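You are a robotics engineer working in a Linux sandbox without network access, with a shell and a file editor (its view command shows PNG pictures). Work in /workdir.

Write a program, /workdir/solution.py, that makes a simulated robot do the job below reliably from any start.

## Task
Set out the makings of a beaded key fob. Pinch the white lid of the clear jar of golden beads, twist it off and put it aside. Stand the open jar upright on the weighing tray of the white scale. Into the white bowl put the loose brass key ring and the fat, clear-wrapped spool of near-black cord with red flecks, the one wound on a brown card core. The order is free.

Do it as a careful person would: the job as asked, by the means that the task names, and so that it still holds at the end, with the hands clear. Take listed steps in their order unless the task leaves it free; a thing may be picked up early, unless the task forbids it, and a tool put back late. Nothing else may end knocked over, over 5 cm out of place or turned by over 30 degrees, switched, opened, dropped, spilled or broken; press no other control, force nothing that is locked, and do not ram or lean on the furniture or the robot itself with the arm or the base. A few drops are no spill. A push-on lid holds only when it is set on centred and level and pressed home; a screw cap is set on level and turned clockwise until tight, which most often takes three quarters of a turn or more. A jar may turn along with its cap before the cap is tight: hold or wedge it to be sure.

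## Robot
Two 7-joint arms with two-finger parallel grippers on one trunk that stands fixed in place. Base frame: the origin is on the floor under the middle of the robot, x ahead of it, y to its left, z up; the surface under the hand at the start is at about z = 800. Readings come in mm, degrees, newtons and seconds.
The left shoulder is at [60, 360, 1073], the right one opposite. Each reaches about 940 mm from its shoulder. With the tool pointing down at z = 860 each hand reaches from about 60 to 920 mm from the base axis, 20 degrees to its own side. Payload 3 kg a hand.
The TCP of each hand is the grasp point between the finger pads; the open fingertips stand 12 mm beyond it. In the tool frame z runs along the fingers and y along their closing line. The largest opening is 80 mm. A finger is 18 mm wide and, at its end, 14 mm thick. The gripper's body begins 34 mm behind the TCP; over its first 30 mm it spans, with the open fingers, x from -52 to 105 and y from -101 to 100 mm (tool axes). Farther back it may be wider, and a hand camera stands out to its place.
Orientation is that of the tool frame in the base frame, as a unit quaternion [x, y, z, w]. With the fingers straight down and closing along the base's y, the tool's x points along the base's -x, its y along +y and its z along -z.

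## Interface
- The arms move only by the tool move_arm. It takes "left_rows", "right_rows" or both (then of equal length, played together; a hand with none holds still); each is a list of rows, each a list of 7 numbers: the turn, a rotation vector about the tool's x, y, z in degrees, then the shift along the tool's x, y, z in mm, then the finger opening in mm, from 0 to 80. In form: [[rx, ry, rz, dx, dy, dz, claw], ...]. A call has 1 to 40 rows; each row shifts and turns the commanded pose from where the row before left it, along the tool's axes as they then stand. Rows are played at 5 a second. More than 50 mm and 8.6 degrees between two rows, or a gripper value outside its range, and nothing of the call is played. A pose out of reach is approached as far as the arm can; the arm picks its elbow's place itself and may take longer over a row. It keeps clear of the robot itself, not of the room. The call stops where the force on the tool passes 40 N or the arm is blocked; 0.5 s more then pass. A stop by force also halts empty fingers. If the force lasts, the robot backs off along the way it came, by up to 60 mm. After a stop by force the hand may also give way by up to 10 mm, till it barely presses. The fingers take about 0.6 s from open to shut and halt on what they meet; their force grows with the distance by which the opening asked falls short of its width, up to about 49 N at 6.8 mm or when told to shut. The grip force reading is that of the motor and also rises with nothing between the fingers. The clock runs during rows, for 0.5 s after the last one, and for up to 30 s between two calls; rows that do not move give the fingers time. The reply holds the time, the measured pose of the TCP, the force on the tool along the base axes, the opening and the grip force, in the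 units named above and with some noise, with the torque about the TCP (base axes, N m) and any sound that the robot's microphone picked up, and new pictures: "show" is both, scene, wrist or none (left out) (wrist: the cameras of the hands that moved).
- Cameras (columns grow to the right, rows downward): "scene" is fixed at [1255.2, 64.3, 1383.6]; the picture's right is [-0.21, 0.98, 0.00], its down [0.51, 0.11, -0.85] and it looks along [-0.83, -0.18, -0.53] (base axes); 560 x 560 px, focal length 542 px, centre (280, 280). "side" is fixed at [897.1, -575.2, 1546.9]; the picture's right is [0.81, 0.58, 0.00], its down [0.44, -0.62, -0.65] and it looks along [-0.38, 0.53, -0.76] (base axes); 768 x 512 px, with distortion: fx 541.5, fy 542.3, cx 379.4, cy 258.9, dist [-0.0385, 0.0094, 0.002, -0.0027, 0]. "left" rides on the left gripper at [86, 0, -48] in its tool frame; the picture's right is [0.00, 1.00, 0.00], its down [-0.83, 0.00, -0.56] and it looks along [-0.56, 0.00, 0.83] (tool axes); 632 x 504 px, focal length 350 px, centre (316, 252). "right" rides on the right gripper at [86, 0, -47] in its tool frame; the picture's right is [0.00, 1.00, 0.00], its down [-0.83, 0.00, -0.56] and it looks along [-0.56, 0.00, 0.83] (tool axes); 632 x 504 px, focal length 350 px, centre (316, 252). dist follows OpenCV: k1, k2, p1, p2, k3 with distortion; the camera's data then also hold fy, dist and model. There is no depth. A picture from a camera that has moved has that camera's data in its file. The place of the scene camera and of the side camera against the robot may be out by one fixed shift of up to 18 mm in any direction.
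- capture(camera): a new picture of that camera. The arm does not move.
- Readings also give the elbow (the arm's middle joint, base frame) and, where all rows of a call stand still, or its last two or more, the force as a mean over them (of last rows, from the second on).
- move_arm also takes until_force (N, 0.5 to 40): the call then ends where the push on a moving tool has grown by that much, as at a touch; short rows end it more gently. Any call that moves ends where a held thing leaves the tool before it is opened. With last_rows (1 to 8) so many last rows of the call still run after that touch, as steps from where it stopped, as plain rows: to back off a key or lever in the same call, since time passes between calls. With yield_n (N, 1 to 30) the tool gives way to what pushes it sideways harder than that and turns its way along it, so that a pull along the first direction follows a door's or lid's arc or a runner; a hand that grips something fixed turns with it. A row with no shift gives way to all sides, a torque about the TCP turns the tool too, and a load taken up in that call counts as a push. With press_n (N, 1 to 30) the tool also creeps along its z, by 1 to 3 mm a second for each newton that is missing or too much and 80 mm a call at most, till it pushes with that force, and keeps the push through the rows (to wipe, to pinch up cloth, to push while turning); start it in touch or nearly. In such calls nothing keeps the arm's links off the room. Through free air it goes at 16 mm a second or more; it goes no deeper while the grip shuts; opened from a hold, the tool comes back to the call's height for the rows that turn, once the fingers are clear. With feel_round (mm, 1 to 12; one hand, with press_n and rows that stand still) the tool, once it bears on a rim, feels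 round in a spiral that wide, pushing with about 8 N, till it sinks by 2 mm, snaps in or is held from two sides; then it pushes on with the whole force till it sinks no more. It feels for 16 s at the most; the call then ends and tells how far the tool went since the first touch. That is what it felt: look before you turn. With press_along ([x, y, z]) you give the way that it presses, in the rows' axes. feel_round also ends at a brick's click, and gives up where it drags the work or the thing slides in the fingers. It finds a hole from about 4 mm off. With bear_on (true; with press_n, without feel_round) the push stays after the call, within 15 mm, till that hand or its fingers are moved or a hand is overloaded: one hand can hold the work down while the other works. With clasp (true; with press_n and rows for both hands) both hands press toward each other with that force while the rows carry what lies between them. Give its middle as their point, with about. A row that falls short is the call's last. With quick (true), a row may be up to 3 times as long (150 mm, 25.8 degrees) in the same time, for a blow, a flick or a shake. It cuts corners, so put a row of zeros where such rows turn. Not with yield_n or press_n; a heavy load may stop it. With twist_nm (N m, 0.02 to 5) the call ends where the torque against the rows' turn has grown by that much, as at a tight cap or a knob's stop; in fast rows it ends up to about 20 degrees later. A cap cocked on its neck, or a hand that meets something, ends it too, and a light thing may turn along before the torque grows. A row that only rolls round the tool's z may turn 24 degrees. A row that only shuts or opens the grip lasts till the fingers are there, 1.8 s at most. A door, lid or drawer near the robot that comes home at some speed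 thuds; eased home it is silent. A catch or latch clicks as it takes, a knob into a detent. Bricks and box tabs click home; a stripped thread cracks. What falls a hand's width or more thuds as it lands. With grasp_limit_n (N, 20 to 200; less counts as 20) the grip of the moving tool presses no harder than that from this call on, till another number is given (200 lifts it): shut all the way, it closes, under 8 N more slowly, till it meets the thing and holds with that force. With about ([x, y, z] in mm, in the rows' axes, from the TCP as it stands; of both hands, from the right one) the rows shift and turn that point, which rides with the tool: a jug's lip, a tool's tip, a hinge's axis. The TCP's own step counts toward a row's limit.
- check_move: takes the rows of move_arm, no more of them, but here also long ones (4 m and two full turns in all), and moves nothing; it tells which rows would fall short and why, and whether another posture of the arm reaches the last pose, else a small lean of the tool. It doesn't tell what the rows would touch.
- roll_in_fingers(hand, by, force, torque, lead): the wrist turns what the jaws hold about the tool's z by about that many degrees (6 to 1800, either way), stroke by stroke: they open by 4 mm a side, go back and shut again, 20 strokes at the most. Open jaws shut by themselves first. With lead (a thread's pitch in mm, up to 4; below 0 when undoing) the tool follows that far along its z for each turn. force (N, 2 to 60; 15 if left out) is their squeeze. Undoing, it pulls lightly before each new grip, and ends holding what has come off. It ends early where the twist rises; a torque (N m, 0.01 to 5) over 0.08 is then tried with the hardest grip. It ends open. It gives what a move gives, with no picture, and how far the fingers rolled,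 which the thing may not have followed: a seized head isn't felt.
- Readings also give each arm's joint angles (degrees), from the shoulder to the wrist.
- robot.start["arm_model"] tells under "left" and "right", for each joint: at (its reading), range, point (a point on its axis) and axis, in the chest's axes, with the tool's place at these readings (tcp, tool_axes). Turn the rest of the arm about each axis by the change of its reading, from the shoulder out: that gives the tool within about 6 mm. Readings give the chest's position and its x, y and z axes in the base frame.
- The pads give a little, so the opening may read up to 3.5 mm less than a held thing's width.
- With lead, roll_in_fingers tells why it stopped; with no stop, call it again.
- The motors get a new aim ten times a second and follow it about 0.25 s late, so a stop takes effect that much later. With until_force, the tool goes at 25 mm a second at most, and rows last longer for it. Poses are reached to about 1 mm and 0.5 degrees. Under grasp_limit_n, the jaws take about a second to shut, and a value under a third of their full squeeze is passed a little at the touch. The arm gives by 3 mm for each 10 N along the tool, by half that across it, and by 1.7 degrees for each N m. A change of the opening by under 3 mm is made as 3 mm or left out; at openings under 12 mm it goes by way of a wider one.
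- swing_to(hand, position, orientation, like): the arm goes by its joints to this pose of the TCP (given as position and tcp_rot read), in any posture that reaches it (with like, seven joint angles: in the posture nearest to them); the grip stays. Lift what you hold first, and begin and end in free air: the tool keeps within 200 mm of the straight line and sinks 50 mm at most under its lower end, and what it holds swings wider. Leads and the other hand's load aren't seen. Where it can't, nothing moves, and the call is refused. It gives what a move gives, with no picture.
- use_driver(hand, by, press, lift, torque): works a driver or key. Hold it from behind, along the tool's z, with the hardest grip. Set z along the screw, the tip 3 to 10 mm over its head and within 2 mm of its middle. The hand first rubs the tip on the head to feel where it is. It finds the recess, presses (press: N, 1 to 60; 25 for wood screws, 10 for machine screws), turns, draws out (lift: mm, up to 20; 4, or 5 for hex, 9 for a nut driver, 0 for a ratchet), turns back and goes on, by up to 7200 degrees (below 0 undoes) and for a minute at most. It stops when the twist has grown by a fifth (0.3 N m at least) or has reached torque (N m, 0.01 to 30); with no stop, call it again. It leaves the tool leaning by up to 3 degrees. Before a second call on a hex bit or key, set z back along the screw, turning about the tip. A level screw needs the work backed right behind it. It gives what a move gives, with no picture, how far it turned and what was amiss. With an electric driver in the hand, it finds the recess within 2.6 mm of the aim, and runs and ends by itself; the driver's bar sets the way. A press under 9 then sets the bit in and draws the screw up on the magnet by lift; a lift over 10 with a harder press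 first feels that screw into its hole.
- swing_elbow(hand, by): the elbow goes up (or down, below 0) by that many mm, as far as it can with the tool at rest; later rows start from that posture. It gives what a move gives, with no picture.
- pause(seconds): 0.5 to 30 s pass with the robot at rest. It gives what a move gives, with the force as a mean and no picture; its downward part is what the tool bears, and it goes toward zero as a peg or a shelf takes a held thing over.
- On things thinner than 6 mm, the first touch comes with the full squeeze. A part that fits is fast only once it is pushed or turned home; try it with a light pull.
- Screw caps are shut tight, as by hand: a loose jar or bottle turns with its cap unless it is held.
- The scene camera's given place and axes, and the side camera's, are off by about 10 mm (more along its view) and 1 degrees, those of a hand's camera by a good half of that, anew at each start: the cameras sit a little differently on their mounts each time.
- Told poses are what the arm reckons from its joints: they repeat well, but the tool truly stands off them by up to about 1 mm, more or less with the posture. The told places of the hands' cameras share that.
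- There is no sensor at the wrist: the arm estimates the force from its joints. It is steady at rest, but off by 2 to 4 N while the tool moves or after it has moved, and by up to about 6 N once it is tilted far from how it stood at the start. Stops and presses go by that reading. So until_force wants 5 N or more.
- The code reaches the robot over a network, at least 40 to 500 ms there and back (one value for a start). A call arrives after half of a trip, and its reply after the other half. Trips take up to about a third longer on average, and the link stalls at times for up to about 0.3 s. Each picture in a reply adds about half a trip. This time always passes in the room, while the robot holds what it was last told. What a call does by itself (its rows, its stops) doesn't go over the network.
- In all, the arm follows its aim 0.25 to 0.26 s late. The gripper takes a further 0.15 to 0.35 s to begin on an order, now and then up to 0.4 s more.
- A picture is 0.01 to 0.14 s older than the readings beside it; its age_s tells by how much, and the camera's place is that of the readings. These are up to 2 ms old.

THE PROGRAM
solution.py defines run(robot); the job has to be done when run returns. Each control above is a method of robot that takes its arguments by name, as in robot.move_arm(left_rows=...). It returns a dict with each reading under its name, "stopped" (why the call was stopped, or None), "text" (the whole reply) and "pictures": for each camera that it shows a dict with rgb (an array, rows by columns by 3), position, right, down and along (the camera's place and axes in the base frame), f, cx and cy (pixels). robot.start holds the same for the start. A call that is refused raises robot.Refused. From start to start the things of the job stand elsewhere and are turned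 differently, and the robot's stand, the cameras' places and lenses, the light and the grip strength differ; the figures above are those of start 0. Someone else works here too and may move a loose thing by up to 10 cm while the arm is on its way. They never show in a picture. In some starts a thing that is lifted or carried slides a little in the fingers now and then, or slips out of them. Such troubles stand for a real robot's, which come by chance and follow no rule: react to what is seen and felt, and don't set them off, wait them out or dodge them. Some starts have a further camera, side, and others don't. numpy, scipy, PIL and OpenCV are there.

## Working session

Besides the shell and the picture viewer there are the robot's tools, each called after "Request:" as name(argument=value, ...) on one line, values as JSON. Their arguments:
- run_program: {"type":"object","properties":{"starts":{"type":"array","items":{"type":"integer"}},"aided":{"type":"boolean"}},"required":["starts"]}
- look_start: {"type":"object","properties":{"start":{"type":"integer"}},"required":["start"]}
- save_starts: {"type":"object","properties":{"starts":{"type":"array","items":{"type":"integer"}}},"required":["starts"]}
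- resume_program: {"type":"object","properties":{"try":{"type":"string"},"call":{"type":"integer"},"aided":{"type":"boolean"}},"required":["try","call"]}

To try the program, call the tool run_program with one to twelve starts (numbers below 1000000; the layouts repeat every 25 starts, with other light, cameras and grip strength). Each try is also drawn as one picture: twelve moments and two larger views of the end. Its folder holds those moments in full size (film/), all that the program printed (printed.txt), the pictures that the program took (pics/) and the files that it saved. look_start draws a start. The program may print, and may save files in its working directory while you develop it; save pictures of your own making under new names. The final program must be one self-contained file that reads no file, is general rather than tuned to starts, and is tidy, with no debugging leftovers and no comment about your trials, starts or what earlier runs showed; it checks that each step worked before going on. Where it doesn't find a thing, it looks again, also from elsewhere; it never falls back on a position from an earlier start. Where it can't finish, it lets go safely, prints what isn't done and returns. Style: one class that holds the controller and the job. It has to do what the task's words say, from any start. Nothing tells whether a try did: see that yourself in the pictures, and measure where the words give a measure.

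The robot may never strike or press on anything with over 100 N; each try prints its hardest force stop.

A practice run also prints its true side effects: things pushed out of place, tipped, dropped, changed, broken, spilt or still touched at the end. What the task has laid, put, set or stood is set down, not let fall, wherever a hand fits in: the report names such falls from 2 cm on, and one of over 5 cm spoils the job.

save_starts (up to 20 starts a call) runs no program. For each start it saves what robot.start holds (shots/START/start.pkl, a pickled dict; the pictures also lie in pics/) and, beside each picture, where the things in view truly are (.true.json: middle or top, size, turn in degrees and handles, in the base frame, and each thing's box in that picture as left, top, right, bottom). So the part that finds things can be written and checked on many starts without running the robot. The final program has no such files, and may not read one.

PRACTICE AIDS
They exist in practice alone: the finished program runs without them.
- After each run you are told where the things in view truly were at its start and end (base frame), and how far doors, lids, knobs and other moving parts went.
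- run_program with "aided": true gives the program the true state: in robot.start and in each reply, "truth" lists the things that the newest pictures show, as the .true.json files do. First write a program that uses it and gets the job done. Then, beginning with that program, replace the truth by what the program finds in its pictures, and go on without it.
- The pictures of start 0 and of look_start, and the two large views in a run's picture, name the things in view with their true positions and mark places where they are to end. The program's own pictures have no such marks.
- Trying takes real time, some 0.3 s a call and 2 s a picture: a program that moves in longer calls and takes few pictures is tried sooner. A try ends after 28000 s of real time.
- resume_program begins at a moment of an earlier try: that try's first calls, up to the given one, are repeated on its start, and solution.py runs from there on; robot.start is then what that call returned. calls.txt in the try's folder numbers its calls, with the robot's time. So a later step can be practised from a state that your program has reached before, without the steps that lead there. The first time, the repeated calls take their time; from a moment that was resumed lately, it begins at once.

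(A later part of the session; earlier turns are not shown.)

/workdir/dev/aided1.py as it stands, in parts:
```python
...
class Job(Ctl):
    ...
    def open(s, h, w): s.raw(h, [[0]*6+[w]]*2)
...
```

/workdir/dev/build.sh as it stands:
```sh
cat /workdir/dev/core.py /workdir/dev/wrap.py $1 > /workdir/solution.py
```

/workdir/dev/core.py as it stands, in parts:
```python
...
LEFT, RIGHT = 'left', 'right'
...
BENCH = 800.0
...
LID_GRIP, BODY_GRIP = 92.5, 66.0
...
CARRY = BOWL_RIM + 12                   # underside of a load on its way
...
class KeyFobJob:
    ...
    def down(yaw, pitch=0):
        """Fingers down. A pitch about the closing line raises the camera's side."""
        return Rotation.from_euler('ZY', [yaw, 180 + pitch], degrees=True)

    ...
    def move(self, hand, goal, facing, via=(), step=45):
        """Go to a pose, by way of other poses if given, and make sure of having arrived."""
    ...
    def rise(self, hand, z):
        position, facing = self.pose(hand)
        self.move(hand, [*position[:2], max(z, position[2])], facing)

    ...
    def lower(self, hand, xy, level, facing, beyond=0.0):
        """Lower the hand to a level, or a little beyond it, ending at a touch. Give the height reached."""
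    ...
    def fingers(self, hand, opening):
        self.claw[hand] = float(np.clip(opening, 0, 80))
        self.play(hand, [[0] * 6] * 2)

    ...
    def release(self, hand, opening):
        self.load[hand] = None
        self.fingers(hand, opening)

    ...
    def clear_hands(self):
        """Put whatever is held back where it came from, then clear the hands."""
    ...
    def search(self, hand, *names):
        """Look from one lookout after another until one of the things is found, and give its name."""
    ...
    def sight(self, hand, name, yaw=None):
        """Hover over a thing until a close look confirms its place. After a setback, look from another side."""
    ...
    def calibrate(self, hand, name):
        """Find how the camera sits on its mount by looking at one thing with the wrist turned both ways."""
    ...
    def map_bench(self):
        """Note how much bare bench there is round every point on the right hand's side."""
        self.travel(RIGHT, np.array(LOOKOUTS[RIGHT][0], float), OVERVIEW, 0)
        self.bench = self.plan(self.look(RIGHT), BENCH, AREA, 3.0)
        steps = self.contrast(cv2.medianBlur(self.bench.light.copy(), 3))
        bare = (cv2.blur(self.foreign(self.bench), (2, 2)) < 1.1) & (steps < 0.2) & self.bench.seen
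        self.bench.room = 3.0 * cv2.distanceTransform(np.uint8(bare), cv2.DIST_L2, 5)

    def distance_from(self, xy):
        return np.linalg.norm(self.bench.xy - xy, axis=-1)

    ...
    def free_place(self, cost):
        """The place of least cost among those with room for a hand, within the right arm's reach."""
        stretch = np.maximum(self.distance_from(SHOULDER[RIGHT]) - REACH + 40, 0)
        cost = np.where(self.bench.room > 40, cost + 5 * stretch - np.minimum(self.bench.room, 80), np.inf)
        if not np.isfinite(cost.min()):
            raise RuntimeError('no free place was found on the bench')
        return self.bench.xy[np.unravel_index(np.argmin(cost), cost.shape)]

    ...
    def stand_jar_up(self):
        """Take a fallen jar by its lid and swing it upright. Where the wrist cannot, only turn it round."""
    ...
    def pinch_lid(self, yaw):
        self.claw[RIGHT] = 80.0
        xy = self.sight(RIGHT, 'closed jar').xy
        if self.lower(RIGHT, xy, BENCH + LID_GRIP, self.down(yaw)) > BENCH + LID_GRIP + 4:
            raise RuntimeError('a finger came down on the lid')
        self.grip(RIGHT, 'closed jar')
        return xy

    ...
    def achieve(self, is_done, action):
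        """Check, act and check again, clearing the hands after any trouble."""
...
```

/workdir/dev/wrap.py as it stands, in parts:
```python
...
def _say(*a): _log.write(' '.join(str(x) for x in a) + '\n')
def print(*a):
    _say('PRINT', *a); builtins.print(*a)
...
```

View /workdir/runs/040_start153/film.png

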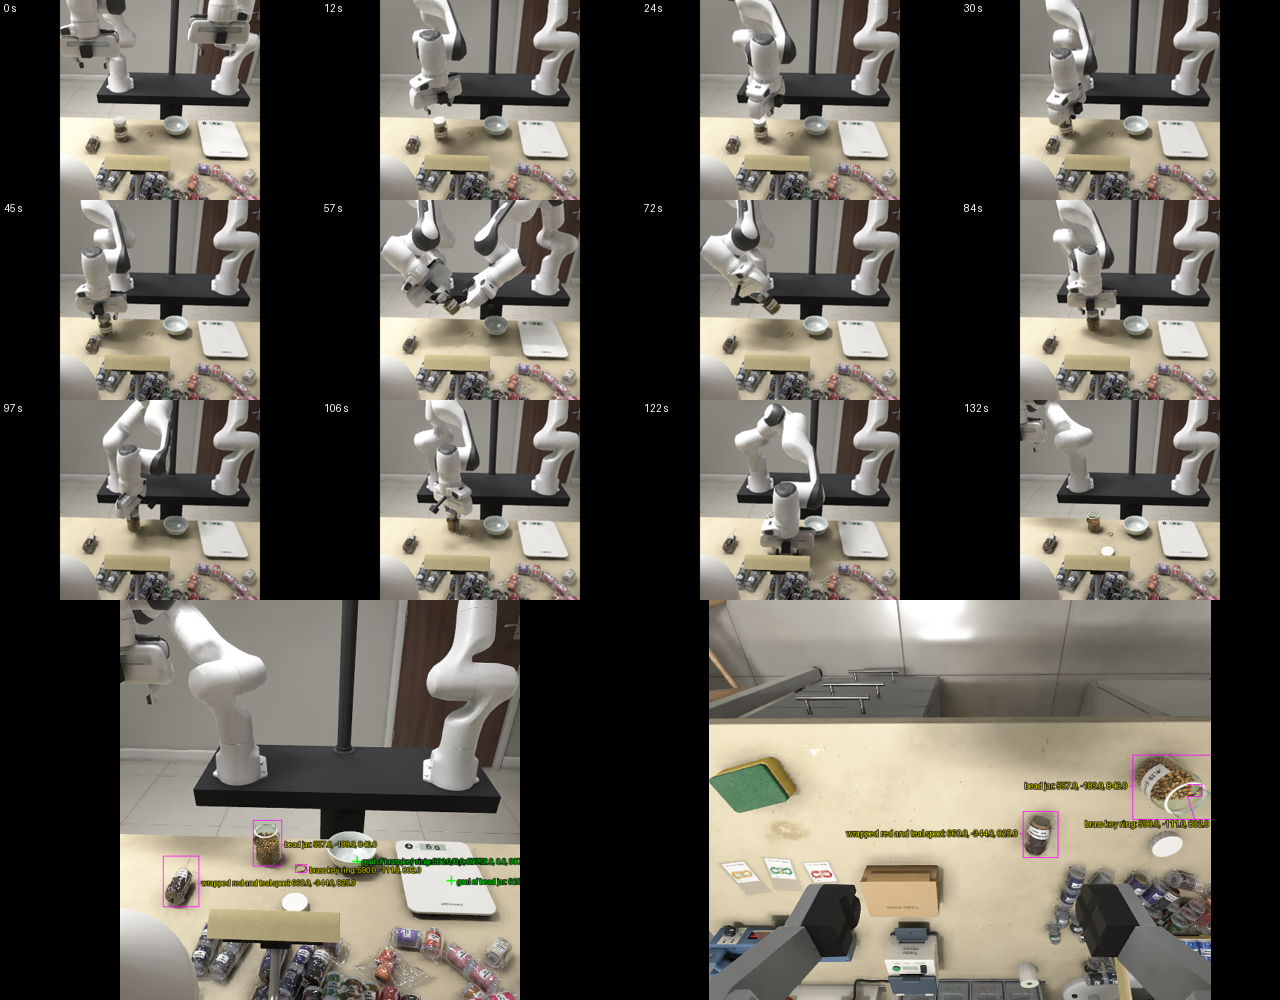

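```bash
cd /workdir/dev; cat > x4.py <<'E'

def _main(J):
    """practice only: tip the closed jar over, then stand it up; several times"""
    J.clear_hands(); J.map_bench(); J.search(RIGHT, 'closed jar'); J.calibrate(RIGHT, 'closed jar')
    xy = J.sight(RIGHT, 'closed jar').xy
    rng = np.random.default_rng(int(abs(xy[0] * 977 + xy[1] * 131)))
    first = rng.uniform(0, 360)
    def standing():
        try:
            J.search(RIGHT, 'closed jar'); J.sight(RIGHT, 'closed jar'); return True
        except RuntimeError:
            return False
    def action():
        J.map_bench(); J.stand_jar_up()
    def tip(angle):
        J.map_bench()
        way = np.array([np.cos(np.radians(angle)), np.sin(np.radians(angle))])
        spot = J.free_place(0.3 * J.distance_from(np.array([rng.uniform(560, 700), rng.uniform(-480, -80)])))
        yaw = (angle + 70) % 180 - 70
        pitch = 48 if np.cos(np.radians(yaw - angle)) > 0 else -48
        J.pinch_lid(0); J.rise(RIGHT, CARRY + LID_GRIP)
        J.move(RIGHT, [*spot, CARRY + LID_GRIP], J.down(yaw))
        J.move(RIGHT, [*(spot + 25 * way), BENCH + 100], J.down(yaw, pitch))
        J.lower(RIGHT, spot + 25 * way, BENCH + 84, J.down(yaw, pitch), beyond=10)
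        J.release(RIGHT, 80); J.fingers(RIGHT, 80)
        _say('TIPPED', spot, 'heading about', (angle + 180) % 360)
    for k in range(4):
        try:
            tip(first + 90 * k)
        except RuntimeError as e:
            _say('PRINT tip failed', e)
        J.clear_hands()
        ok = J.achieve(standing, action)
        print('stood up:', ok)
        if not ok: break
    J.clear_hands()
E
cd ..; sh dev/build.sh /workdir/dev/x4.py
```

```text
(no output)
```

Request:
run_program(starts=[150,151,152,148], aided=true)

```text
start 150: the program crashed; ended at 75 s after 42 calls; force stops 0; side effects: bead jar tipped; picture: runs/041_start150/film.png
truly, at the start (base frame, mm): bead jar middle [607.0, -393.0, 846.0], turned -58.0 degrees; wrapped red and teal spool middle [711.0, -331.0, 818.0], turned -90.0 degrees; bead bowl top [692.0, 10.0, 807.0], turned -104.0 degrees; brass key ring middle [543.0, -74.0, 802.0], turned 144.0 degrees; bench scale pan top [678.0, 190.0, 818.0], turned -90.0 degrees; bead jar lid middle [607.0, -393.0, 889.0], turned -58.0 degrees; bench scale tare button middle [574.0, 135.0, 819.0], slid to -0.0 (shut 0.0, open 2.0); bead bowl middle [692.0, 10.0, 823.0], turned -104.0 degrees; bench scale middle [660.0, 190.0, 809.0], turned -90.0 degrees
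truly, at the end (base frame, mm): bead jar middle [633.0, -229.0, 830.0], turned -37.0 degrees; wrapped red and teal spool middle [711.0, -331.0, 818.0], turned -90.0 degrees; bead bowl top [692.0, 10.0, 807.0], turned -104.0 degrees; brass key ring middle [543.0, -74.0, 802.0], turned 144.0 degrees; bench scale pan top [678.0, 190.0, 818.0], turned -90.0 degrees; bead jar lid middle [659.0, -195.0, 830.0], turned -37.0 degrees; order card middle [620.0, 620.0, 800.0], turned -94.0 degrees; bead bowl middle [692.0, 10.0, 823.0], turned -104.0 degrees; jade blue cord spool middle [903.0, -141.0, 922.0], turned -90.0 degrees
truly, parts that move: bench scale tare button slides from 0 (shut) to 2 (open) mm: -0 at the start, -0 to -0 on the way, -0 at the end; mailing box lid turns from 0 (shut) to 115 (open) degrees: -0 at the start, -0 to -0 on the way, -0 at the end
Traceback (most recent call last):
numpy._core._exceptions._UFuncOutputCastingError: Cannot cast ufunc 'multiply' output from dtype('float64') to dtype('bool') with casting rule 'same_kind'

During handling of the above exception, another exception occurred:

Traceback (most recent call last):
  File "solution.py", line 892, in run
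    globals().get('_main', KeyFobJob.run)(job)
    ~~~~~~~~~~~~~~~~~~~~~~~~~~~~~~~~~~~~~^^^^^
  File "solution.py", line 925, in _main
    ok = J.achieve(standing, action)
  File "solution.py", line 826, in achieve
    action()
    ~~~~~~^^
  File "solution.py", line 906, in action
    J.map_bench(); J.stand_jar_up()
                   ~~~~~~~~~~~~~~^^
  File "solution.py", line 605, in stand_jar_up
    self.search(RIGHT, 'fallen jar')
    ~~~~~~~~~~~^^^^^^^^^^^^^^^^^^^^^
  File "solution.py", line 490, in search
    if self.spot(hand, name):
       ~~~~~~~~~^^^^^^^^^^^^
  File "solution.py", line 884, in g
    show = {q: (np.round(v, 2).tolist() if not isinstance(v, bool) else v) for q, v in vars(out).items()} if isinstance(out, SimpleNamespace) else out
                ~~~~~~~~^^^^^^
numpy._core._exceptions._UFuncOutputCastingError: Cannot cast ufunc 'multiply' output from dtype('float64') to dtype('bool') with casting rule 'same_kind'

start 151: the program crashed; ended at 71 s after 42 calls; force stops 0; side effects: bead jar tipped; picture: runs/041_start151/film.png
truly, at the start (base frame, mm): bead jar middle [690.0, -250.0, 846.0], turned -15.0 degrees; wrapped red and teal spool middle [661.0, -331.0, 818.0], turned -90.0 degrees; bead bowl top [576.0, 15.0, 807.0], turned -150.0 degrees; brass key ring middle [513.0, -88.0, 802.0], turned 175.0 degrees; bench scale pan top [628.0, 190.0, 818.0], turned -90.0 degrees; bench scale tare button middle [524.0, 135.0, 819.0], slid to -0.0 (shut 0.0, open 2.0); bench scale middle [610.0, 190.0, 809.0], turned -90.0 degrees; bead bowl middle [576.0, 15.0, 823.0], turned -150.0 degrees; bead jar lid middle [690.0, -250.0, 889.0], turned -15.0 degrees; wrapped lilac spool middle [777.0, 92.0, 814.0], turned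 174.0 degrees; wrapped coral spool middle [788.0, 136.0, 814.0], turned 72.0 degrees; sea blue cord spool middle [882.0, -53.0, 956.0], turned -90.0 degrees; iceland blue cord spool middle [853.0, -52.0, 922.0], turned -90.0 degrees; wave blue cord spool middle [882.0, -82.0, 956.0], turned -90.0 degrees; prussian blue cord spool middle [853.0, -82.0, 922.0], turned -90.0 degrees; wrapped ivory spool middle [804.0, 244.0, 814.0], turned 46.0 degrees
truly, at the end (base frame, mm): bead jar middle [589.0, -278.0, 830.0], turned -112.0 degrees; wrapped red and teal spool middle [685.0, -421.0, 818.0], turned 94.0 degrees; bead bowl top [576.0, 15.0, 807.0], turned -150.0 degrees; brass key ring middle [513.0, -88.0, 802.0], turned 175.0 degrees; bench scale pan top [628.0, 190.0, 818.0], turned -90.0 degrees; bead jar lid middle [629.0, -294.0, 830.0], turned -112.0 degrees; order card middle [570.0, 620.0, 800.0], turned -94.0 degrees; bead bowl middle [576.0, 15.0, 823.0], turned -150.0 degrees; jade blue cord spool middle [853.0, -141.0, 922.0], turned -90.0 degrees; whale-fall blue cord spool middle [853.0, -111.0, 922.0], turned -90.0 degrees; kraft sample tray middle [870.0, -120.0, 944.0], turned -90.0 degrees; moonlight blue cord spool middle [882.0, -112.0, 956.0], turned -90.0 degrees; prussian blue cord spool middle [853.0, -82.0, 922.0], turned -90.0 degrees; wave blue cord spool middle [882.0, -82.0, 956.0], turned -90.0 degrees; iceland blue cord spool middle [853.0, -52.0, 922.0], turned -90.0 degrees; navy twin pack middle [812.0, -260.0, 814.0], turned -93.0 degrees
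truly, parts that move: bench scale tare button slides from 0 (shut) to 2 (open) mm: -0 at the start, -0 to -0 on the way, -0 at the end; mailing box lid turns from 0 (shut) to 115 (open) degrees: -0 at the start, -0 to -0 on the way, -0 at the end
Traceback (most recent call last):
numpy._core._exceptions._UFuncOutputCastingError: Cannot cast ufunc 'multiply' output from dtype('float64') to dtype('bool') with casting rule 'same_kind'

During handling of the above exception, another exception occurred:

Traceback (most recent call last):
  File "solution.py", line 892, in run
    globals().get('_main', KeyFobJob.run)(job)
    ~~~~~~~~~~~~~~~~~~~~~~~~~~~~~~~~~~~~~^^^^^
  File "solution.py", line 925, in _main
    ok = J.achieve(standing, action)
  File "solution.py", line 826, in achieve
    action()
    ~~~~~~^^
  File "solution.py", line 906, in action
    J.map_bench(); J.stand_jar_up()
                   ~~~~~~~~~~~~~~^^
  File "solution.py", line 605, in stand_jar_up
    self.search(RIGHT, 'fallen jar')
    ~~~~~~~~~~~^^^^^^^^^^^^^^^^^^^^^
  File "solution.py", line 490, in search
    if self.spot(hand, name):
       ~~~~~~~~~^^^^^^^^^^^^
  File "solution.py", line 884, in g
    show = {q: (np.round(v, 2).tolist() if not isinstance(v, bool) else v) for q, v in vars(out).items()} if isinstance(out, SimpleNamespace) else out
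                ~~~~~~~~^^^^^^
numpy._core._exceptions._UFuncOutputCastingError: Cannot cast ufunc 'multiply' output from dtype('float64') to dtype('bool') with casting rule 'same_kind'

start 152: the program crashed; ended at 79 s after 42 calls; force stops 0; side effects: bead jar tipped; picture: runs/041_start152/film.png
truly, at the start (base frame, mm): bead jar middle [636.0, -361.0, 846.0], turned 100.0 degrees; wrapped red and teal spool middle [761.0, -331.0, 818.0], turned -90.0 degrees; bead bowl top [655.0, 18.0, 807.0], turned 176.0 degrees; brass key ring middle [643.0, -92.0, 802.0], turned -29.0 degrees; bench scale pan top [728.0, 190.0, 818.0], turned -90.0 degrees; bead jar lid middle [636.0, -361.0, 889.0], turned 100.0 degrees; bench scale tare button middle [624.0, 135.0, 819.0], slid to -0.0 (shut 0.0, open 2.0); bead bowl middle [655.0, 18.0, 823.0], turned 176.0 degrees; bench scale middle [710.0, 190.0, 809.0], turned -90.0 degrees
truly, at the end (base frame, mm): bead jar middle [642.0, -225.0, 830.0], turned 127.0 degrees; wrapped red and teal spool middle [761.0, -331.0, 818.0], turned -90.0 degrees; bead bowl top [655.0, 18.0, 807.0], turned 176.0 degrees; brass key ring middle [643.0, -92.0, 802.0], turned -29.0 degrees; bench scale pan top [728.0, 190.0, 818.0], turned -90.0 degrees; bead jar lid middle [608.0, -251.0, 830.0], turned 127.0 degrees; bead bowl middle [655.0, 18.0, 823.0], turned 176.0 degrees
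truly, parts that move: bench scale tare button slides from 0 (shut) to 2 (open) mm: -0 at the start, -0 to -0 on the way, -0 at the end; mailing box lid turns from 0 (shut) to 115 (open) degrees: -0 at the start, -0 to -0 on the way, -0 at the end
Traceback (most recent call last):
numpy._core._exceptions._UFuncOutputCastingError: Cannot cast ufunc 'multiply' output from dtype('float64') to dtype('bool') with casting rule 'same_kind'

During handling of the above exception, another exception occurred:

Traceback (most recent call last):
  File "solution.py", line 892, in run
    globals().get('_main', KeyFobJob.run)(job)
    ~~~~~~~~~~~~~~~~~~~~~~~~~~~~~~~~~~~~~^^^^^
  File "solution.py", line 925, in _main
    ok = J.achieve(standing, action)
  File "solution.py", line 826, in achieve
    action()
    ~~~~~~^^
  File "solution.py", line 906, in action
    J.map_bench(); J.stand_jar_up()
                   ~~~~~~~~~~~~~~^^
  File "solution.py", line 605, in stand_jar_up
    self.search(RIGHT, 'fallen jar')
    ~~~~~~~~~~~^^^^^^^^^^^^^^^^^^^^^
  File "solution.py", line 490, in search
    if self.spot(hand, name):
       ~~~~~~~~~^^^^^^^^^^^^
  File "solution.py", line 884, in g
    show = {q: (np.round(v, 2).tolist() if not isinstance(v, bool) else v) for q, v in vars(out).items()} if isinstance(out, SimpleNamespace) else out
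                ~~~~~~~~^^^^^^
numpy._core._exceptions._UFuncOutputCastingError: Cannot cast ufunc 'multiply' output from dtype('float64') to dtype('bool') with casting rule 'same_kind'

start 148: the program crashed; ended at 55 s after 42 calls; force stops 0; side effects: bead jar tipped; picture: runs/041_start148/film.png
truly, at the start (base frame, mm): bead jar middle [578.0, -354.0, 846.0], turned 7.0 degrees; wrapped red and teal spool middle [711.0, -281.0, 818.0], turned -90.0 degrees; bead bowl top [693.0, 77.0, 807.0], turned 0.0 degrees; brass key ring middle [666.0, -30.0, 802.0], turned -164.0 degrees; bench scale pan top [678.0, 240.0, 818.0], turned -90.0 degrees; bead jar lid middle [578.0, -354.0, 889.0], turned 7.0 degrees; bench scale tare button middle [574.0, 185.0, 819.0], slid to -0.0 (shut 0.0, open 2.0); bead bowl middle [693.0, 77.0, 823.0], turned 0.0 degrees; bench scale middle [660.0, 240.0, 809.0], turned -90.0 degrees; wrapped lilac spool middle [827.0, 141.0, 814.0], turned 174.0 degrees; iceland blue cord spool middle [903.0, -2.0, 922.0], turned -90.0 degrees; sea blue cord spool middle [932.0, -3.0, 956.0], turned -90.0 degrees; wrapped coral spool middle [838.0, 186.0, 814.0], turned 72.0 degrees; prussian blue cord spool middle [903.0, -32.0, 922.0], turned -90.0 degrees; wave blue cord spool middle [932.0, -32.0, 956.0], turned -90.0 degrees
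truly, at the end (base frame, mm): bead jar middle [676.0, -141.0, 830.0], turned 122.0 degrees; wrapped red and teal spool middle [711.0, -281.0, 818.0], turned -90.0 degrees; bead bowl top [693.0, 77.0, 807.0], turned 0.0 degrees; brass key ring middle [666.0, -30.0, 802.0], turned -164.0 degrees; bench scale pan top [678.0, 240.0, 818.0], turned -90.0 degrees; bead jar lid middle [640.0, -165.0, 830.0], turned 122.0 degrees; order card middle [620.0, 670.0, 800.0], turned -94.0 degrees; bench scale tare button middle [574.0, 185.0, 819.0], slid to -0.0 (shut 0.0, open 2.0); bench scale middle [660.0, 240.0, 809.0], turned -90.0 degrees
truly, parts that move: bench scale tare button slides from 0 (shut) to 2 (open) mm: -0 at the start, -0 to -0 on the way, -0 at the end; mailing box lid turns from 0 (shut) to 115 (open) degrees: -0 at the start, -0 to -0 on the way, -0 at the end
Traceback (most recent call last):
numpy._core._exceptions._UFuncOutputCastingError: Cannot cast ufunc 'multiply' output from dtype('float64') to dtype('bool') with casting rule 'same_kind'

During handling of the above exception, another exception occurred:

Traceback (most recent call last):
  File "solution.py", line 892, in run
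    globals().get('_main', KeyFobJob.run)(job)
    ~~~~~~~~~~~~~~~~~~~~~~~~~~~~~~~~~~~~~^^^^^
  File "solution.py", line 925, in _main
    ok = J.achieve(standing, action)
  File "solution.py", line 826, in achieve
    action()
    ~~~~~~^^
  File "solution.py", line 906, in action
    J.map_bench(); J.stand_jar_up()
                   ~~~~~~~~~~~~~~^^
  File "solution.py", line 605, in stand_jar_up
    self.search(RIGHT, 'fallen jar')
    ~~~~~~~~~~~^^^^^^^^^^^^^^^^^^^^^
  File "solution.py", line 490, in search
    if self.spot(hand, name):
       ~~~~~~~~~^^^^^^^^^^^^
  File "solution.py", line 884, in g
    show = {q: (np.round(v, 2).tolist() if not isinstance(v, bool) else v) for q, v in vars(out).items()} if isinstance(out, SimpleNamespace) else out
                ~~~~~~~~^^^^^^
numpy._core._exceptions._UFuncOutputCastingError: Cannot cast ufunc 'multiply' output from dtype('float64') to dtype('bool') with casting rule 'same_kind'
```

```bash
cd /workdir; sed -i 's/not isinstance(v, bool)/not isinstance(v, (bool, np.bool_))/' dev/wrap.py; sh dev/build.sh /workdir/dev/x4.py; grep -c "np.bool_" solution.py
```

```text
1
```

Request:
run_program(starts=[150,151,152,148], aided=true)

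```text
start 150: the program ran to its end; ended at 471 s after 227 calls; force stops 0; side effects: none; picture: runs/042_start150/film.png
truly, at the start (base frame, mm): bead jar middle [607.0, -393.0, 846.0], turned -58.0 degrees; wrapped red and teal spool middle [711.0, -331.0, 818.0], turned -90.0 degrees; bead bowl top [692.0, 10.0, 807.0], turned -104.0 degrees; brass key ring middle [543.0, -74.0, 802.0], turned 144.0 degrees; bench scale pan top [678.0, 190.0, 818.0], turned -90.0 degrees; bead jar lid middle [607.0, -393.0, 889.0], turned -58.0 degrees; bench scale tare button middle [574.0, 135.0, 819.0], slid to -0.0 (shut 0.0, open 2.0); bead bowl middle [692.0, 10.0, 823.0], turned -104.0 degrees; bench scale middle [660.0, 190.0, 809.0], turned -90.0 degrees
truly, at the end (base frame, mm): bead jar middle [618.0, -198.0, 846.0], turned -39.0 degrees; wrapped red and teal spool middle [723.0, -333.0, 811.0], turned -138.0 degrees; bead bowl top [692.0, 10.0, 807.0], turned -104.0 degrees; brass key ring middle [543.0, -74.0, 802.0], turned 144.0 degrees; bench scale pan top [678.0, 190.0, 818.0], turned -90.0 degrees; order card middle [620.0, 620.0, 800.0], turned -94.0 degrees; bead jar lid middle [618.0, -198.0, 889.0], turned -39.0 degrees
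truly, parts that move: bench scale tare button slides from 0 (shut) to 2 (open) mm: -0 at the start, -0 to -0 on the way, -0 at the end; mailing box lid turns from 0 (shut) to 115 (open) degrees: -0 at the start, -0 to -0 on the way, -0 at the end
stood up: True
stood up: True
stood up: True
stood up: True

start 151: the program ran to its end; ended at 311 s after 159 calls; force stops 0; side effects: none; picture: runs/042_start151/film.png
truly, at the start (base frame, mm): bead jar middle [690.0, -250.0, 846.0], turned -15.0 degrees; wrapped red and teal spool middle [661.0, -331.0, 818.0], turned -90.0 degrees; bead bowl top [576.0, 15.0, 807.0], turned -150.0 degrees; brass key ring middle [513.0, -88.0, 802.0], turned 175.0 degrees; bench scale pan top [628.0, 190.0, 818.0], turned -90.0 degrees; bench scale tare button middle [524.0, 135.0, 819.0], slid to -0.0 (shut 0.0, open 2.0); bench scale middle [610.0, 190.0, 809.0], turned -90.0 degrees; bead bowl middle [576.0, 15.0, 823.0], turned -150.0 degrees; bead jar lid middle [690.0, -250.0, 889.0], turned -15.0 degrees; wrapped lilac spool middle [777.0, 92.0, 814.0], turned 174.0 degrees; wrapped coral spool middle [788.0, 136.0, 814.0], turned 72.0 degrees; sea blue cord spool middle [882.0, -53.0, 956.0], turned -90.0 degrees; iceland blue cord spool middle [853.0, -52.0, 922.0], turned -90.0 degrees; wave blue cord spool middle [882.0, -82.0, 956.0], turned -90.0 degrees; prussian blue cord spool middle [853.0, -82.0, 922.0], turned -90.0 degrees; wrapped ivory spool middle [804.0, 244.0, 814.0], turned 46.0 degrees
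truly, at the end (base frame, mm): bead jar middle [604.0, -122.0, 846.0], turned 167.0 degrees; wrapped red and teal spool middle [653.0, -329.0, 811.0], turned -69.0 degrees; bead bowl top [576.0, 15.0, 807.0], turned -150.0 degrees; brass key ring middle [513.0, -88.0, 802.0], turned 175.0 degrees; bench scale pan top [628.0, 190.0, 818.0], turned -90.0 degrees; order card middle [570.0, 620.0, 800.0], turned -94.0 degrees
truly, parts that move: bench scale tare button slides from 0 (shut) to 2 (open) mm: -0 at the start, -0 to -0 on the way, -0 at the end; mailing box lid turns from 0 (shut) to 115 (open) degrees: -0 at the start, -0 to -0 on the way, -0 at the end; printer power switch turns from -12 (shut) to 12 (open) degrees: -12 at the start, -12 to -12 on the way, -12 at the end
stood up: True
While clearing the right hand: the right hand does not reach [ 726. -439.  952.].
stood up: True
stood up: True
stood up: True

start 152: the program ran to its end; ended at 541 s after 264 calls; force stops 0; side effects: none; picture: runs/042_start152/film.png
truly, at the start (base frame, mm): bead jar middle [636.0, -361.0, 846.0], turned 100.0 degrees; wrapped red and teal spool middle [761.0, -331.0, 818.0], turned -90.0 degrees; bead bowl top [655.0, 18.0, 807.0], turned 176.0 degrees; brass key ring middle [643.0, -92.0, 802.0], turned -29.0 degrees; bench scale pan top [728.0, 190.0, 818.0], turned -90.0 degrees; bead jar lid middle [636.0, -361.0, 889.0], turned 100.0 degrees; bench scale tare button middle [624.0, 135.0, 819.0], slid to -0.0 (shut 0.0, open 2.0); bead bowl middle [655.0, 18.0, 823.0], turned 176.0 degrees; bench scale middle [710.0, 190.0, 809.0], turned -90.0 degrees
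truly, at the end (base frame, mm): bead jar middle [662.0, -200.0, 846.0], turned 57.0 degrees; wrapped red and teal spool middle [761.0, -331.0, 818.0], turned -90.0 degrees; bead bowl top [655.0, 18.0, 807.0], turned 176.0 degrees; brass key ring middle [643.0, -92.0, 802.0], turned -29.0 degrees; bench scale pan top [728.0, 190.0, 818.0], turned -90.0 degrees; bead jar lid middle [662.0, -200.0, 889.0], turned 57.0 degrees
truly, parts that move: bench scale tare button slides from 0 (shut) to 2 (open) mm: -0 at the start, -0 to -0 on the way, -0 at the end; mailing box lid turns from 0 (shut) to 115 (open) degrees: -0 at the start, -0 to -0 on the way, -0 at the end; spray bottle trigger turns from 0 (shut) to 20 (open) degrees: -0 at the start, -0 to -0 on the way, -0 at the end; top stock pedestal drawer slides from 0 (shut) to 455 (open) mm: 0 at the start, 0 to 0 on the way, 0 at the end
Trouble: the fallen jar slipped out of the fingers.
stood up: True
While clearing the right hand: the right hand does not reach [ 680. -461.  953.].
stood up: True
stood up: True
Trouble: the fallen jar slipped out of the fingers.
stood up: True

start 148: the program ran to its end; ended at 424 s after 230 calls; force stops 0; side effects: none; picture: runs/042_start148/film.png
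truly, at the start (base frame, mm): bead jar middle [578.0, -354.0, 846.0], turned 7.0 degrees; wrapped red and teal spool middle [711.0, -281.0, 818.0], turned -90.0 degrees; bead bowl top [693.0, 77.0, 807.0], turned 0.0 degrees; brass key ring middle [666.0, -30.0, 802.0], turned -164.0 degrees; bench scale pan top [678.0, 240.0, 818.0], turned -90.0 degrees; bead jar lid middle [578.0, -354.0, 889.0], turned 7.0 degrees; bench scale tare button middle [574.0, 185.0, 819.0], slid to -0.0 (shut 0.0, open 2.0); bead bowl middle [693.0, 77.0, 823.0], turned 0.0 degrees; bench scale middle [660.0, 240.0, 809.0], turned -90.0 degrees; wrapped lilac spool middle [827.0, 141.0, 814.0], turned 174.0 degrees; iceland blue cord spool middle [903.0, -2.0, 922.0], turned -90.0 degrees; sea blue cord spool middle [932.0, -3.0, 956.0], turned -90.0 degrees; wrapped coral spool middle [838.0, 186.0, 814.0], turned 72.0 degrees; prussian blue cord spool middle [903.0, -32.0, 922.0], turned -90.0 degrees; wave blue cord spool middle [932.0, -32.0, 956.0], turned -90.0 degrees
truly, at the end (base frame, mm): bead jar middle [614.0, -200.0, 846.0], turned 19.0 degrees; wrapped red and teal spool middle [728.0, -279.0, 811.0], turned -60.0 degrees; bead bowl top [693.0, 77.0, 807.0], turned 0.0 degrees; brass key ring middle [666.0, -30.0, 802.0], turned -164.0 degrees; bench scale pan top [678.0, 240.0, 818.0], turned -90.0 degrees; bead jar lid middle [614.0, -200.0, 889.0], turned 19.0 degrees; order card middle [620.0, 670.0, 800.0], turned -94.0 degrees; bench scale tare button middle [574.0, 185.0, 819.0], slid to -0.0 (shut 0.0, open 2.0); bench scale middle [660.0, 240.0, 809.0], turned -90.0 degrees
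truly, parts that move: bench scale tare button slides from 0 (shut) to 2 (open) mm: -0 at the start, -0 to -0 on the way, -0 at the end; mailing box lid turns from 0 (shut) to 115 (open) degrees: -0 at the start, -0 to -0 on the way, -0 at the end
stood up: True
stood up: True
stood up: True
stood up: True
```

```bash
cd /workdir; for d in runs/042_*; do echo == $d; grep -E "TIPPED|stand_jar_up.grip|stand_jar_up.stand.lower|PRINT" $d/log.txt | cut -c1-135; done
```

```text
== runs/042_start148
TIPPED [ 615. -230.] heading about 110.08709148566885
#47 73.8 r stand_jar_up.grip.fingers 2 [637.8, -286.4, 830.3] [0, -20, 110] F [0.6, 0.0, -0.8] o 49.9 40.3  J [-25, 34, 29, 115, 5, 42,
#51 91.8 r stand_jar_up.stand.lower 27 [614.6, -110.2, 889.7] [0, 70, -90] F [-1.0, -1.2, -0.1] o 49.9 40.1 stopped in row 20 (right ha
PRINT stood up: True
TIPPED [ 618. -317.] heading about 200.0870914856689
#97 170.7 r stand_jar_up.grip.fingers 2 [665.8, -275.2, 828.7] [0, 0, 30] F [0.3, -1.0, -0.7] o 49.9 39.9  J [0, 31, 8, 113, -7, 36, -1
#101 184.2 r stand_jar_up.stand.lower 27 [615.8, -161.6, 828.5] [0, 0, 130] F [1.2, -1.0, 0.6] o 49.9 39.6 stopped in row 23 (right han
#122 219.3 r stand_jar_up.grip.fingers 2 [619.6, -160.7, 830.5] [0, -20, -55] F [1.4, 0.3, -2.1] o 49.9 39.8  J [18, 29, 4, 118, -39, 3
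#126 234.9 r stand_jar_up.stand.lower 28 [617.7, -319.5, 889.4] [0, 70, -90] F [-1.4, -1.4, -1.4] o 49.9 39.6 stopped in row 20 (right 
PRINT stood up: True
TIPPED [ 639. -122.] heading about 290.0870914856689
#170 307.4 r stand_jar_up.grip.fingers 2 [628.0, -57.1, 829.2] [0, -20, -70] F [0.5, -1.4, 0.1] o 49.9 40.1  J [84, 63, -61, 100, 42, 5
#174 323.0 r stand_jar_up.stand.lower 27 [614.9, -221.9, 890.3] [0, 70, -90] F [-2.3, -2.9, -1.3] o 49.9 39.4 stopped in row 19 (right 
PRINT stood up: True
TIPPED [ 627. -338.] heading about 20.087091485668907
#216 394.2 r stand_jar_up.grip.fingers 2 [565.4, -337.0, 830.0] [0, -20, 15] F [0.1, 2.2, -2.2] o 49.4 40.2  J [-12, 19, 17, 147, 15, -
#220 409.4 r stand_jar_up.stand.lower 27 [614.5, -200.0, 886.1] [0, 70, -91] F [-1.1, -1.5, -3.3] o 49.4 40.1 stopped in row 23 (right 
PRINT stood up: True
== runs/042_start150
TIPPED [ 630. -269.] heading about 111.43003123668024
#47 86.2 r stand_jar_up.grip.fingers 2 [645.2, -334.8, 830.3] [0, -20, 110] F [4.2, -2.0, 0.9] o 49.6 45.4  J [-28, 34, 28, 113, 4, 44,
#51 104.7 r stand_jar_up.stand.lower 27 [618.7, -158.5, 888.4] [0, 70, -90] F [0.9, -2.1, 1.0] o 49.6 45.5 stopped in row 20 (right han
PRINT stood up: True
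TIPPED [ 618. -275.] heading about 201.43003123668018
#94 187.5 r stand_jar_up.grip.fingers 2 [678.9, -247.7, 828.6] [0, 0, 20] F [2.2, -2.1, 2.1] o 49.6 45.9  J [8, 33, 2, 109, -2, 37, -9]
#98 201.4 r stand_jar_up.stand.lower 26 [618.0, -142.9, 828.8] [0, 0, 130] F [0.9, -2.7, 2.2] o 49.6 46.1 stopped in row 21 (right hand
#119 245.1 r stand_jar_up.grip.fingers 2 [620.4, -140.4, 830.3] [0, -20, -50] F [1.2, -0.7, 2.2] o 49.9 46.4  J [16, 30, 8, 117, -42, 3
#123 260.8 r stand_jar_up.stand.lower 27 [617.4, -296.0, 890.6] [-1, 70, -91] F [1.4, -2.6, 1.7] o 49.9 46.3 stopped in row 18 (right h
PRINT stood up: True
TIPPED [ 618. -161.] heading about 291.4300312366802
#165 338.4 r stand_jar_up.grip.fingers 2 [602.5, -97.8, 829.7] [0, -20, -70] F [1.3, -1.8, 3.5] o 49.6 46.0  J [90, 65, -66, 110, 49, 5
#169 355.5 r stand_jar_up.stand.lower 27 [617.5, -265.9, 889.3] [0, 70, -90] F [0.8, -3.9, 0.7] o 49.6 46.1 stopped in row 19 (right ha
PRINT stood up: True
TIPPED [ 618. -386.] heading about 21.43003123668018
#211 434.6 r stand_jar_up.grip.fingers 2 [557.7, -407.9, 830.3] [0, -20, 25] F [1.4, -2.8, 2.0] o 49.3 46.1  J [-19, 18, 18, 142, 54, 4
#215 451.3 r stand_jar_up.stand.lower 27 [618.2, -199.6, 888.9] [0, 70, -90] F [0.9, -4.1, 1.0] o 49.3 45.9 stopped in row 21 (right ha
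PRINT stood up: True
== runs/042_start151
TIPPED [ 582. -260.] heading about 85.23732542557963
#47 86.7 r stand_jar_up.grip.fingers 2 [588.7, -321.2, 828.9] [0, -20, 95] F [0.0, 0.4, 0.7] o 49.8 39.9  J [-51, 34, 49, 130, -11, 31,
#51 104.8 r stand_jar_up.stand.lower 27 [596.9, -143.5, 890.0] [0, 70, -90] F [-1.8, 0.2, 0.2] o 49.8 39.8 stopped in row 19 (right han
PRINT stood up: True
PRINT tip failed the right hand does not reach [ 733. -439.  900.]
PRINT While clearing the right hand: the right hand does not reach [ 726. -439.  952.].
PRINT stood up: True
PRINT tip failed the right hand does not reach [713.  -4. 900.]
PRINT stood up: True
TIPPED [ 591. -248.] heading about 355.2373254255797
#143 277.4 r stand_jar_up.grip.fingers 2 [524.2, -237.5, 830.7] [0, -20, -5] F [1.8, -1.0, 0.6] o 49.5 39.6  J [100, 56, -70, 142, 96, 
#147 292.3 r stand_jar_up.stand.lower 27 [605.4, -121.5, 892.8] [0, 70, -91] F [-2.2, -0.5, -0.1] o 49.5 40.0 stopped in row 17 (right 
#148 293.9 r stand_jar_up.stand.lower 13 [605.9, -122.3, 892.9] [0, 70, -90] F [-0.8, 0.0, 0.3] o 49.5 40.0 stopped in row 4 (right han
PRINT stood up: True
== runs/042_start152
TIPPED [ 660. -521.] heading about 74.449773137921
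#49 95.2 r stand_jar_up.grip.fingers 2 [642.1, -581.1, 830.3] [0, -20, 75] F [-0.1, -0.7, -0.6] o 49.2 43.1  J [-72, 51, 52, 107, -27, 
PRINT Trouble: the fallen jar slipped out of the fingers.
#76 142.2 r stand_jar_up.grip.fingers 2 [634.2, -432.7, 830.6] [0, -20, 45] F [1.0, 0.1, 1.2] o 49.6 42.7  J [-142, -37, 132, 122, 75, 
#80 160.5 r stand_jar_up.stand.lower 28 [660.5, -200.3, 883.5] [0, 70, -90] F [-1.2, 0.1, 0.2] o 49.6 42.8 stopped in row 26 (right han
PRINT stood up: True
PRINT tip failed the right hand does not reach [ 684. -462.  900.]
PRINT While clearing the right hand: the right hand does not reach [ 680. -461.  953.].
PRINT stood up: True
TIPPED [ 660. -311.] heading about 254.44977313792106
#148 292.6 r stand_jar_up.grip.fingers 2 [671.5, -246.2, 830.5] [0, 0, 75] F [0.1, 0.0, 1.4] o 49.6 42.6  J [-107, -81, 100, 105, 84, 7
#152 308.2 r stand_jar_up.stand.lower 26 [636.5, -166.8, 830.3] [0, 0, 130] F [-0.4, 0.3, 1.4] o 49.6 42.9 stopped in row 21 (right han
#173 352.3 r stand_jar_up.grip.fingers 2 [637.2, -165.7, 830.6] [0, -20, -50] F [-0.1, 0.3, 0.5] o 49.6 43.3  J [-89, -81, 104, 113, 75
#177 368.6 r stand_jar_up.stand.lower 27 [661.0, -325.6, 889.7] [0, 70, -90] F [0.1, 0.7, -0.3] o 49.6 43.1 stopped in row 20 (right ha
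PRINT stood up: True
TIPPED [ 672. -464.] heading about 344.44977313792106
#221 454.4 r stand_jar_up.grip.fingers 2 [611.2, -437.5, 828.8] [0, -20, -20] F [0.0, 0.1, 1.0] o 50.0 43.0  J [-121, -48, 121, 129, 86
PRINT Trouble: the fallen jar slipped out of the fingers.
#248 503.9 r stand_jar_up.grip.fingers 2 [609.1, -378.8, 830.5] [0, -20, -25] F [1.0, 0.3, 1.8] o 49.6 42.7  J [-118, -42, 126, 131, 74
#252 519.8 r stand_jar_up.stand.lower 27 [660.5, -199.7, 892.6] [0, 70, -90] F [0.6, 0.0, 0.0] o 49.6 43.2 stopped in row 17 (right han
#253 521.9 r stand_jar_up.stand.lower 13 [659.6, -200.1, 892.6] [0, 70, -90] F [0.9, 0.6, 0.1] o 49.6 42.8 stopped in row 5 (right hand
PRINT stood up: True
```

View /workdir/runs/042_start150/film.png

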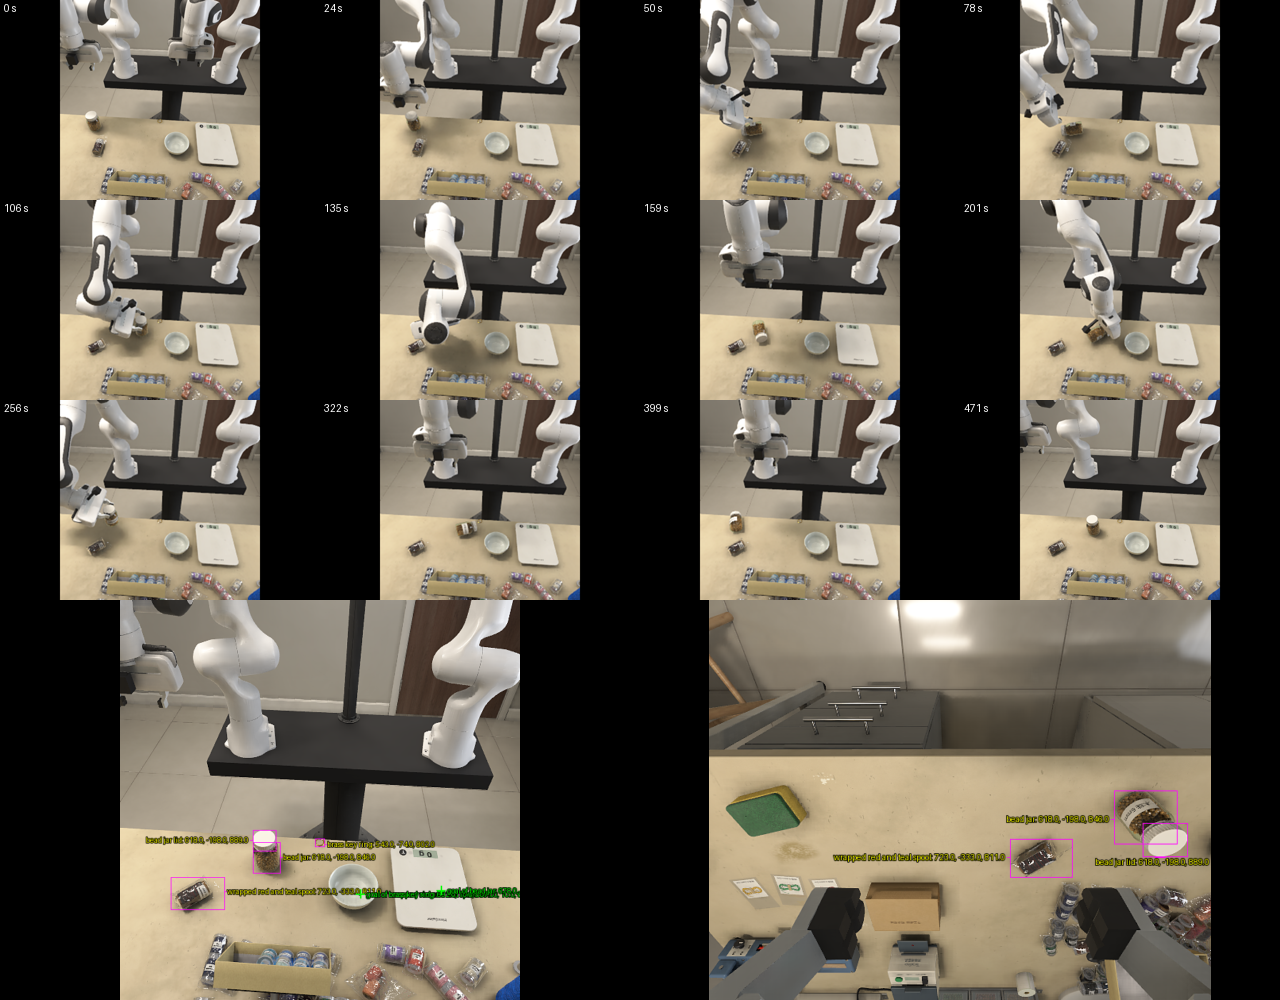

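```bash
cd /workdir; cp dev/core.py solution.py; cp dev/core.py dev/core_v42.py; awk 'length>120' solution.py; python3 -m pyflakes solution.py 2>&1 | head; python3 -c "import ast;ast.parse(open('solution.py').read())"; grep -n -E "truth|open\(|pickle|import" solution.py; diff dev/core_v36.py solution.py
```

```text
python3.13: No module named pyflakes
5:from functools import partial
6:from itertools import product
7:from types import SimpleNamespace
9:import cv2
10:import numpy as np
11:from scipy.spatial.transform import Rotation
345c345
<         """The lid as a white band at the end of a golden bar, best seen side-on, and the heading of the jar's base."""
---
>         """The lid, best seen side-on, and the heading of the jar's base: a white band, then gold round the label."""
349,356c349,361
<         headings = np.arange(-100, 260, 5 * step)
<         fits = []
<         for heading in headings:
<             body, lid = self.bar(margin, step, heading, 66, 52, shift=46), self.bar(margin, step, heading, 18, 52)
<             fits.append(cv2.filter2D(gold, -1, body / body.sum()) * cv2.filter2D(white, -1, lid / lid.sum()))
<         for i, j in self.peaks(np.max(fits, 0), margin, margin, 0.5):
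<             heading = float(headings[np.argmax([fit[i, j] for fit in fits])])
<             yield SimpleNamespace(xy=plan.xy[i, j], z=BENCH + LID_TOP, yaw=heading % 180 - 90, heading=heading)
---
> 
>         def cover(layer, heading, shift):
>             band = self.bar(margin, step, heading, 18, 52, shift)
>             return np.maximum(cv2.filter2D(layer, -1, band / band.sum()), 0)
> 
>         headings = np.arange(0, 360, 5 * step)
>         fits = [cover(white, way, 0) * np.sqrt(cover(gold, way, 24) * cover(gold, way, 70)) for way in headings]
>         for i, j in self.peaks(np.max(fits, 0), margin, margin, 0.45):
>             xy, heading = plan.xy[i, j], float(headings[np.argmax([fit[i, j] for fit in fits])])
>             outward = self.bearing(xy - SHOULDER[RIGHT])
>             turn = (heading - outward + 100) % 360 - 100
>             yield SimpleNamespace(xy=xy, z=BENCH + LID_TOP, yaw=outward + turn % 180 - 90, heading=heading,
>                                   awkward=turn > 120)
598c603,604
<         place, level = self.place_for_jar(), BENCH + JAR_RADIUS
---
>         place = self.free_place(0.3 * self.distance_from(SHOULDER[RIGHT] + [520, 160]))
>         level, over = BENCH + JAR_RADIUS, [*place, CARRY + JAR_RADIUS]
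602,605c608,610
<         awkward = jar.heading > 120
<         facing = self.down(jar.heading - 180) if awkward else self.down(jar.heading, -20)
<         if self.lower(RIGHT, jar.xy, level, facing) > level + 4:
<             raise RuntimeError('the hand met something beside the fallen jar')
---
>         yaw, pitch = (jar.heading - 180, 0) if jar.awkward else (jar.heading, -20)
>         if self.lower(RIGHT, jar.xy, level, self.down(yaw, pitch)) > level + 4:
>             raise RuntimeError('the hand did not get down to the fallen jar')
607,612c612,617
<         self.rise(RIGHT, CARRY + JAR_RADIUS)
<         if awkward:
<             self.move(RIGHT, [*place, CARRY + JAR_RADIUS], self.down(100))
<             return self.stand(RIGHT, place, level, 100)
<         self.move(RIGHT, [*place, CARRY + JAR_RADIUS], self.down(-90, -20))
<         self.move(RIGHT, [*place, CARRY + LID_GRIP], self.down(-90, 70))
---
>         self.rise(RIGHT, over[2])
>         self.move(RIGHT, over, self.down(0, pitch))
>         if jar.awkward:
>             self.move(RIGHT, over, self.down(130))
>             return self.stand(RIGHT, place, level, 130)
>         self.move(RIGHT, [*place, CARRY + LID_GRIP], self.down(-90, 70), [(over, self.down(-90, pitch))])
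```

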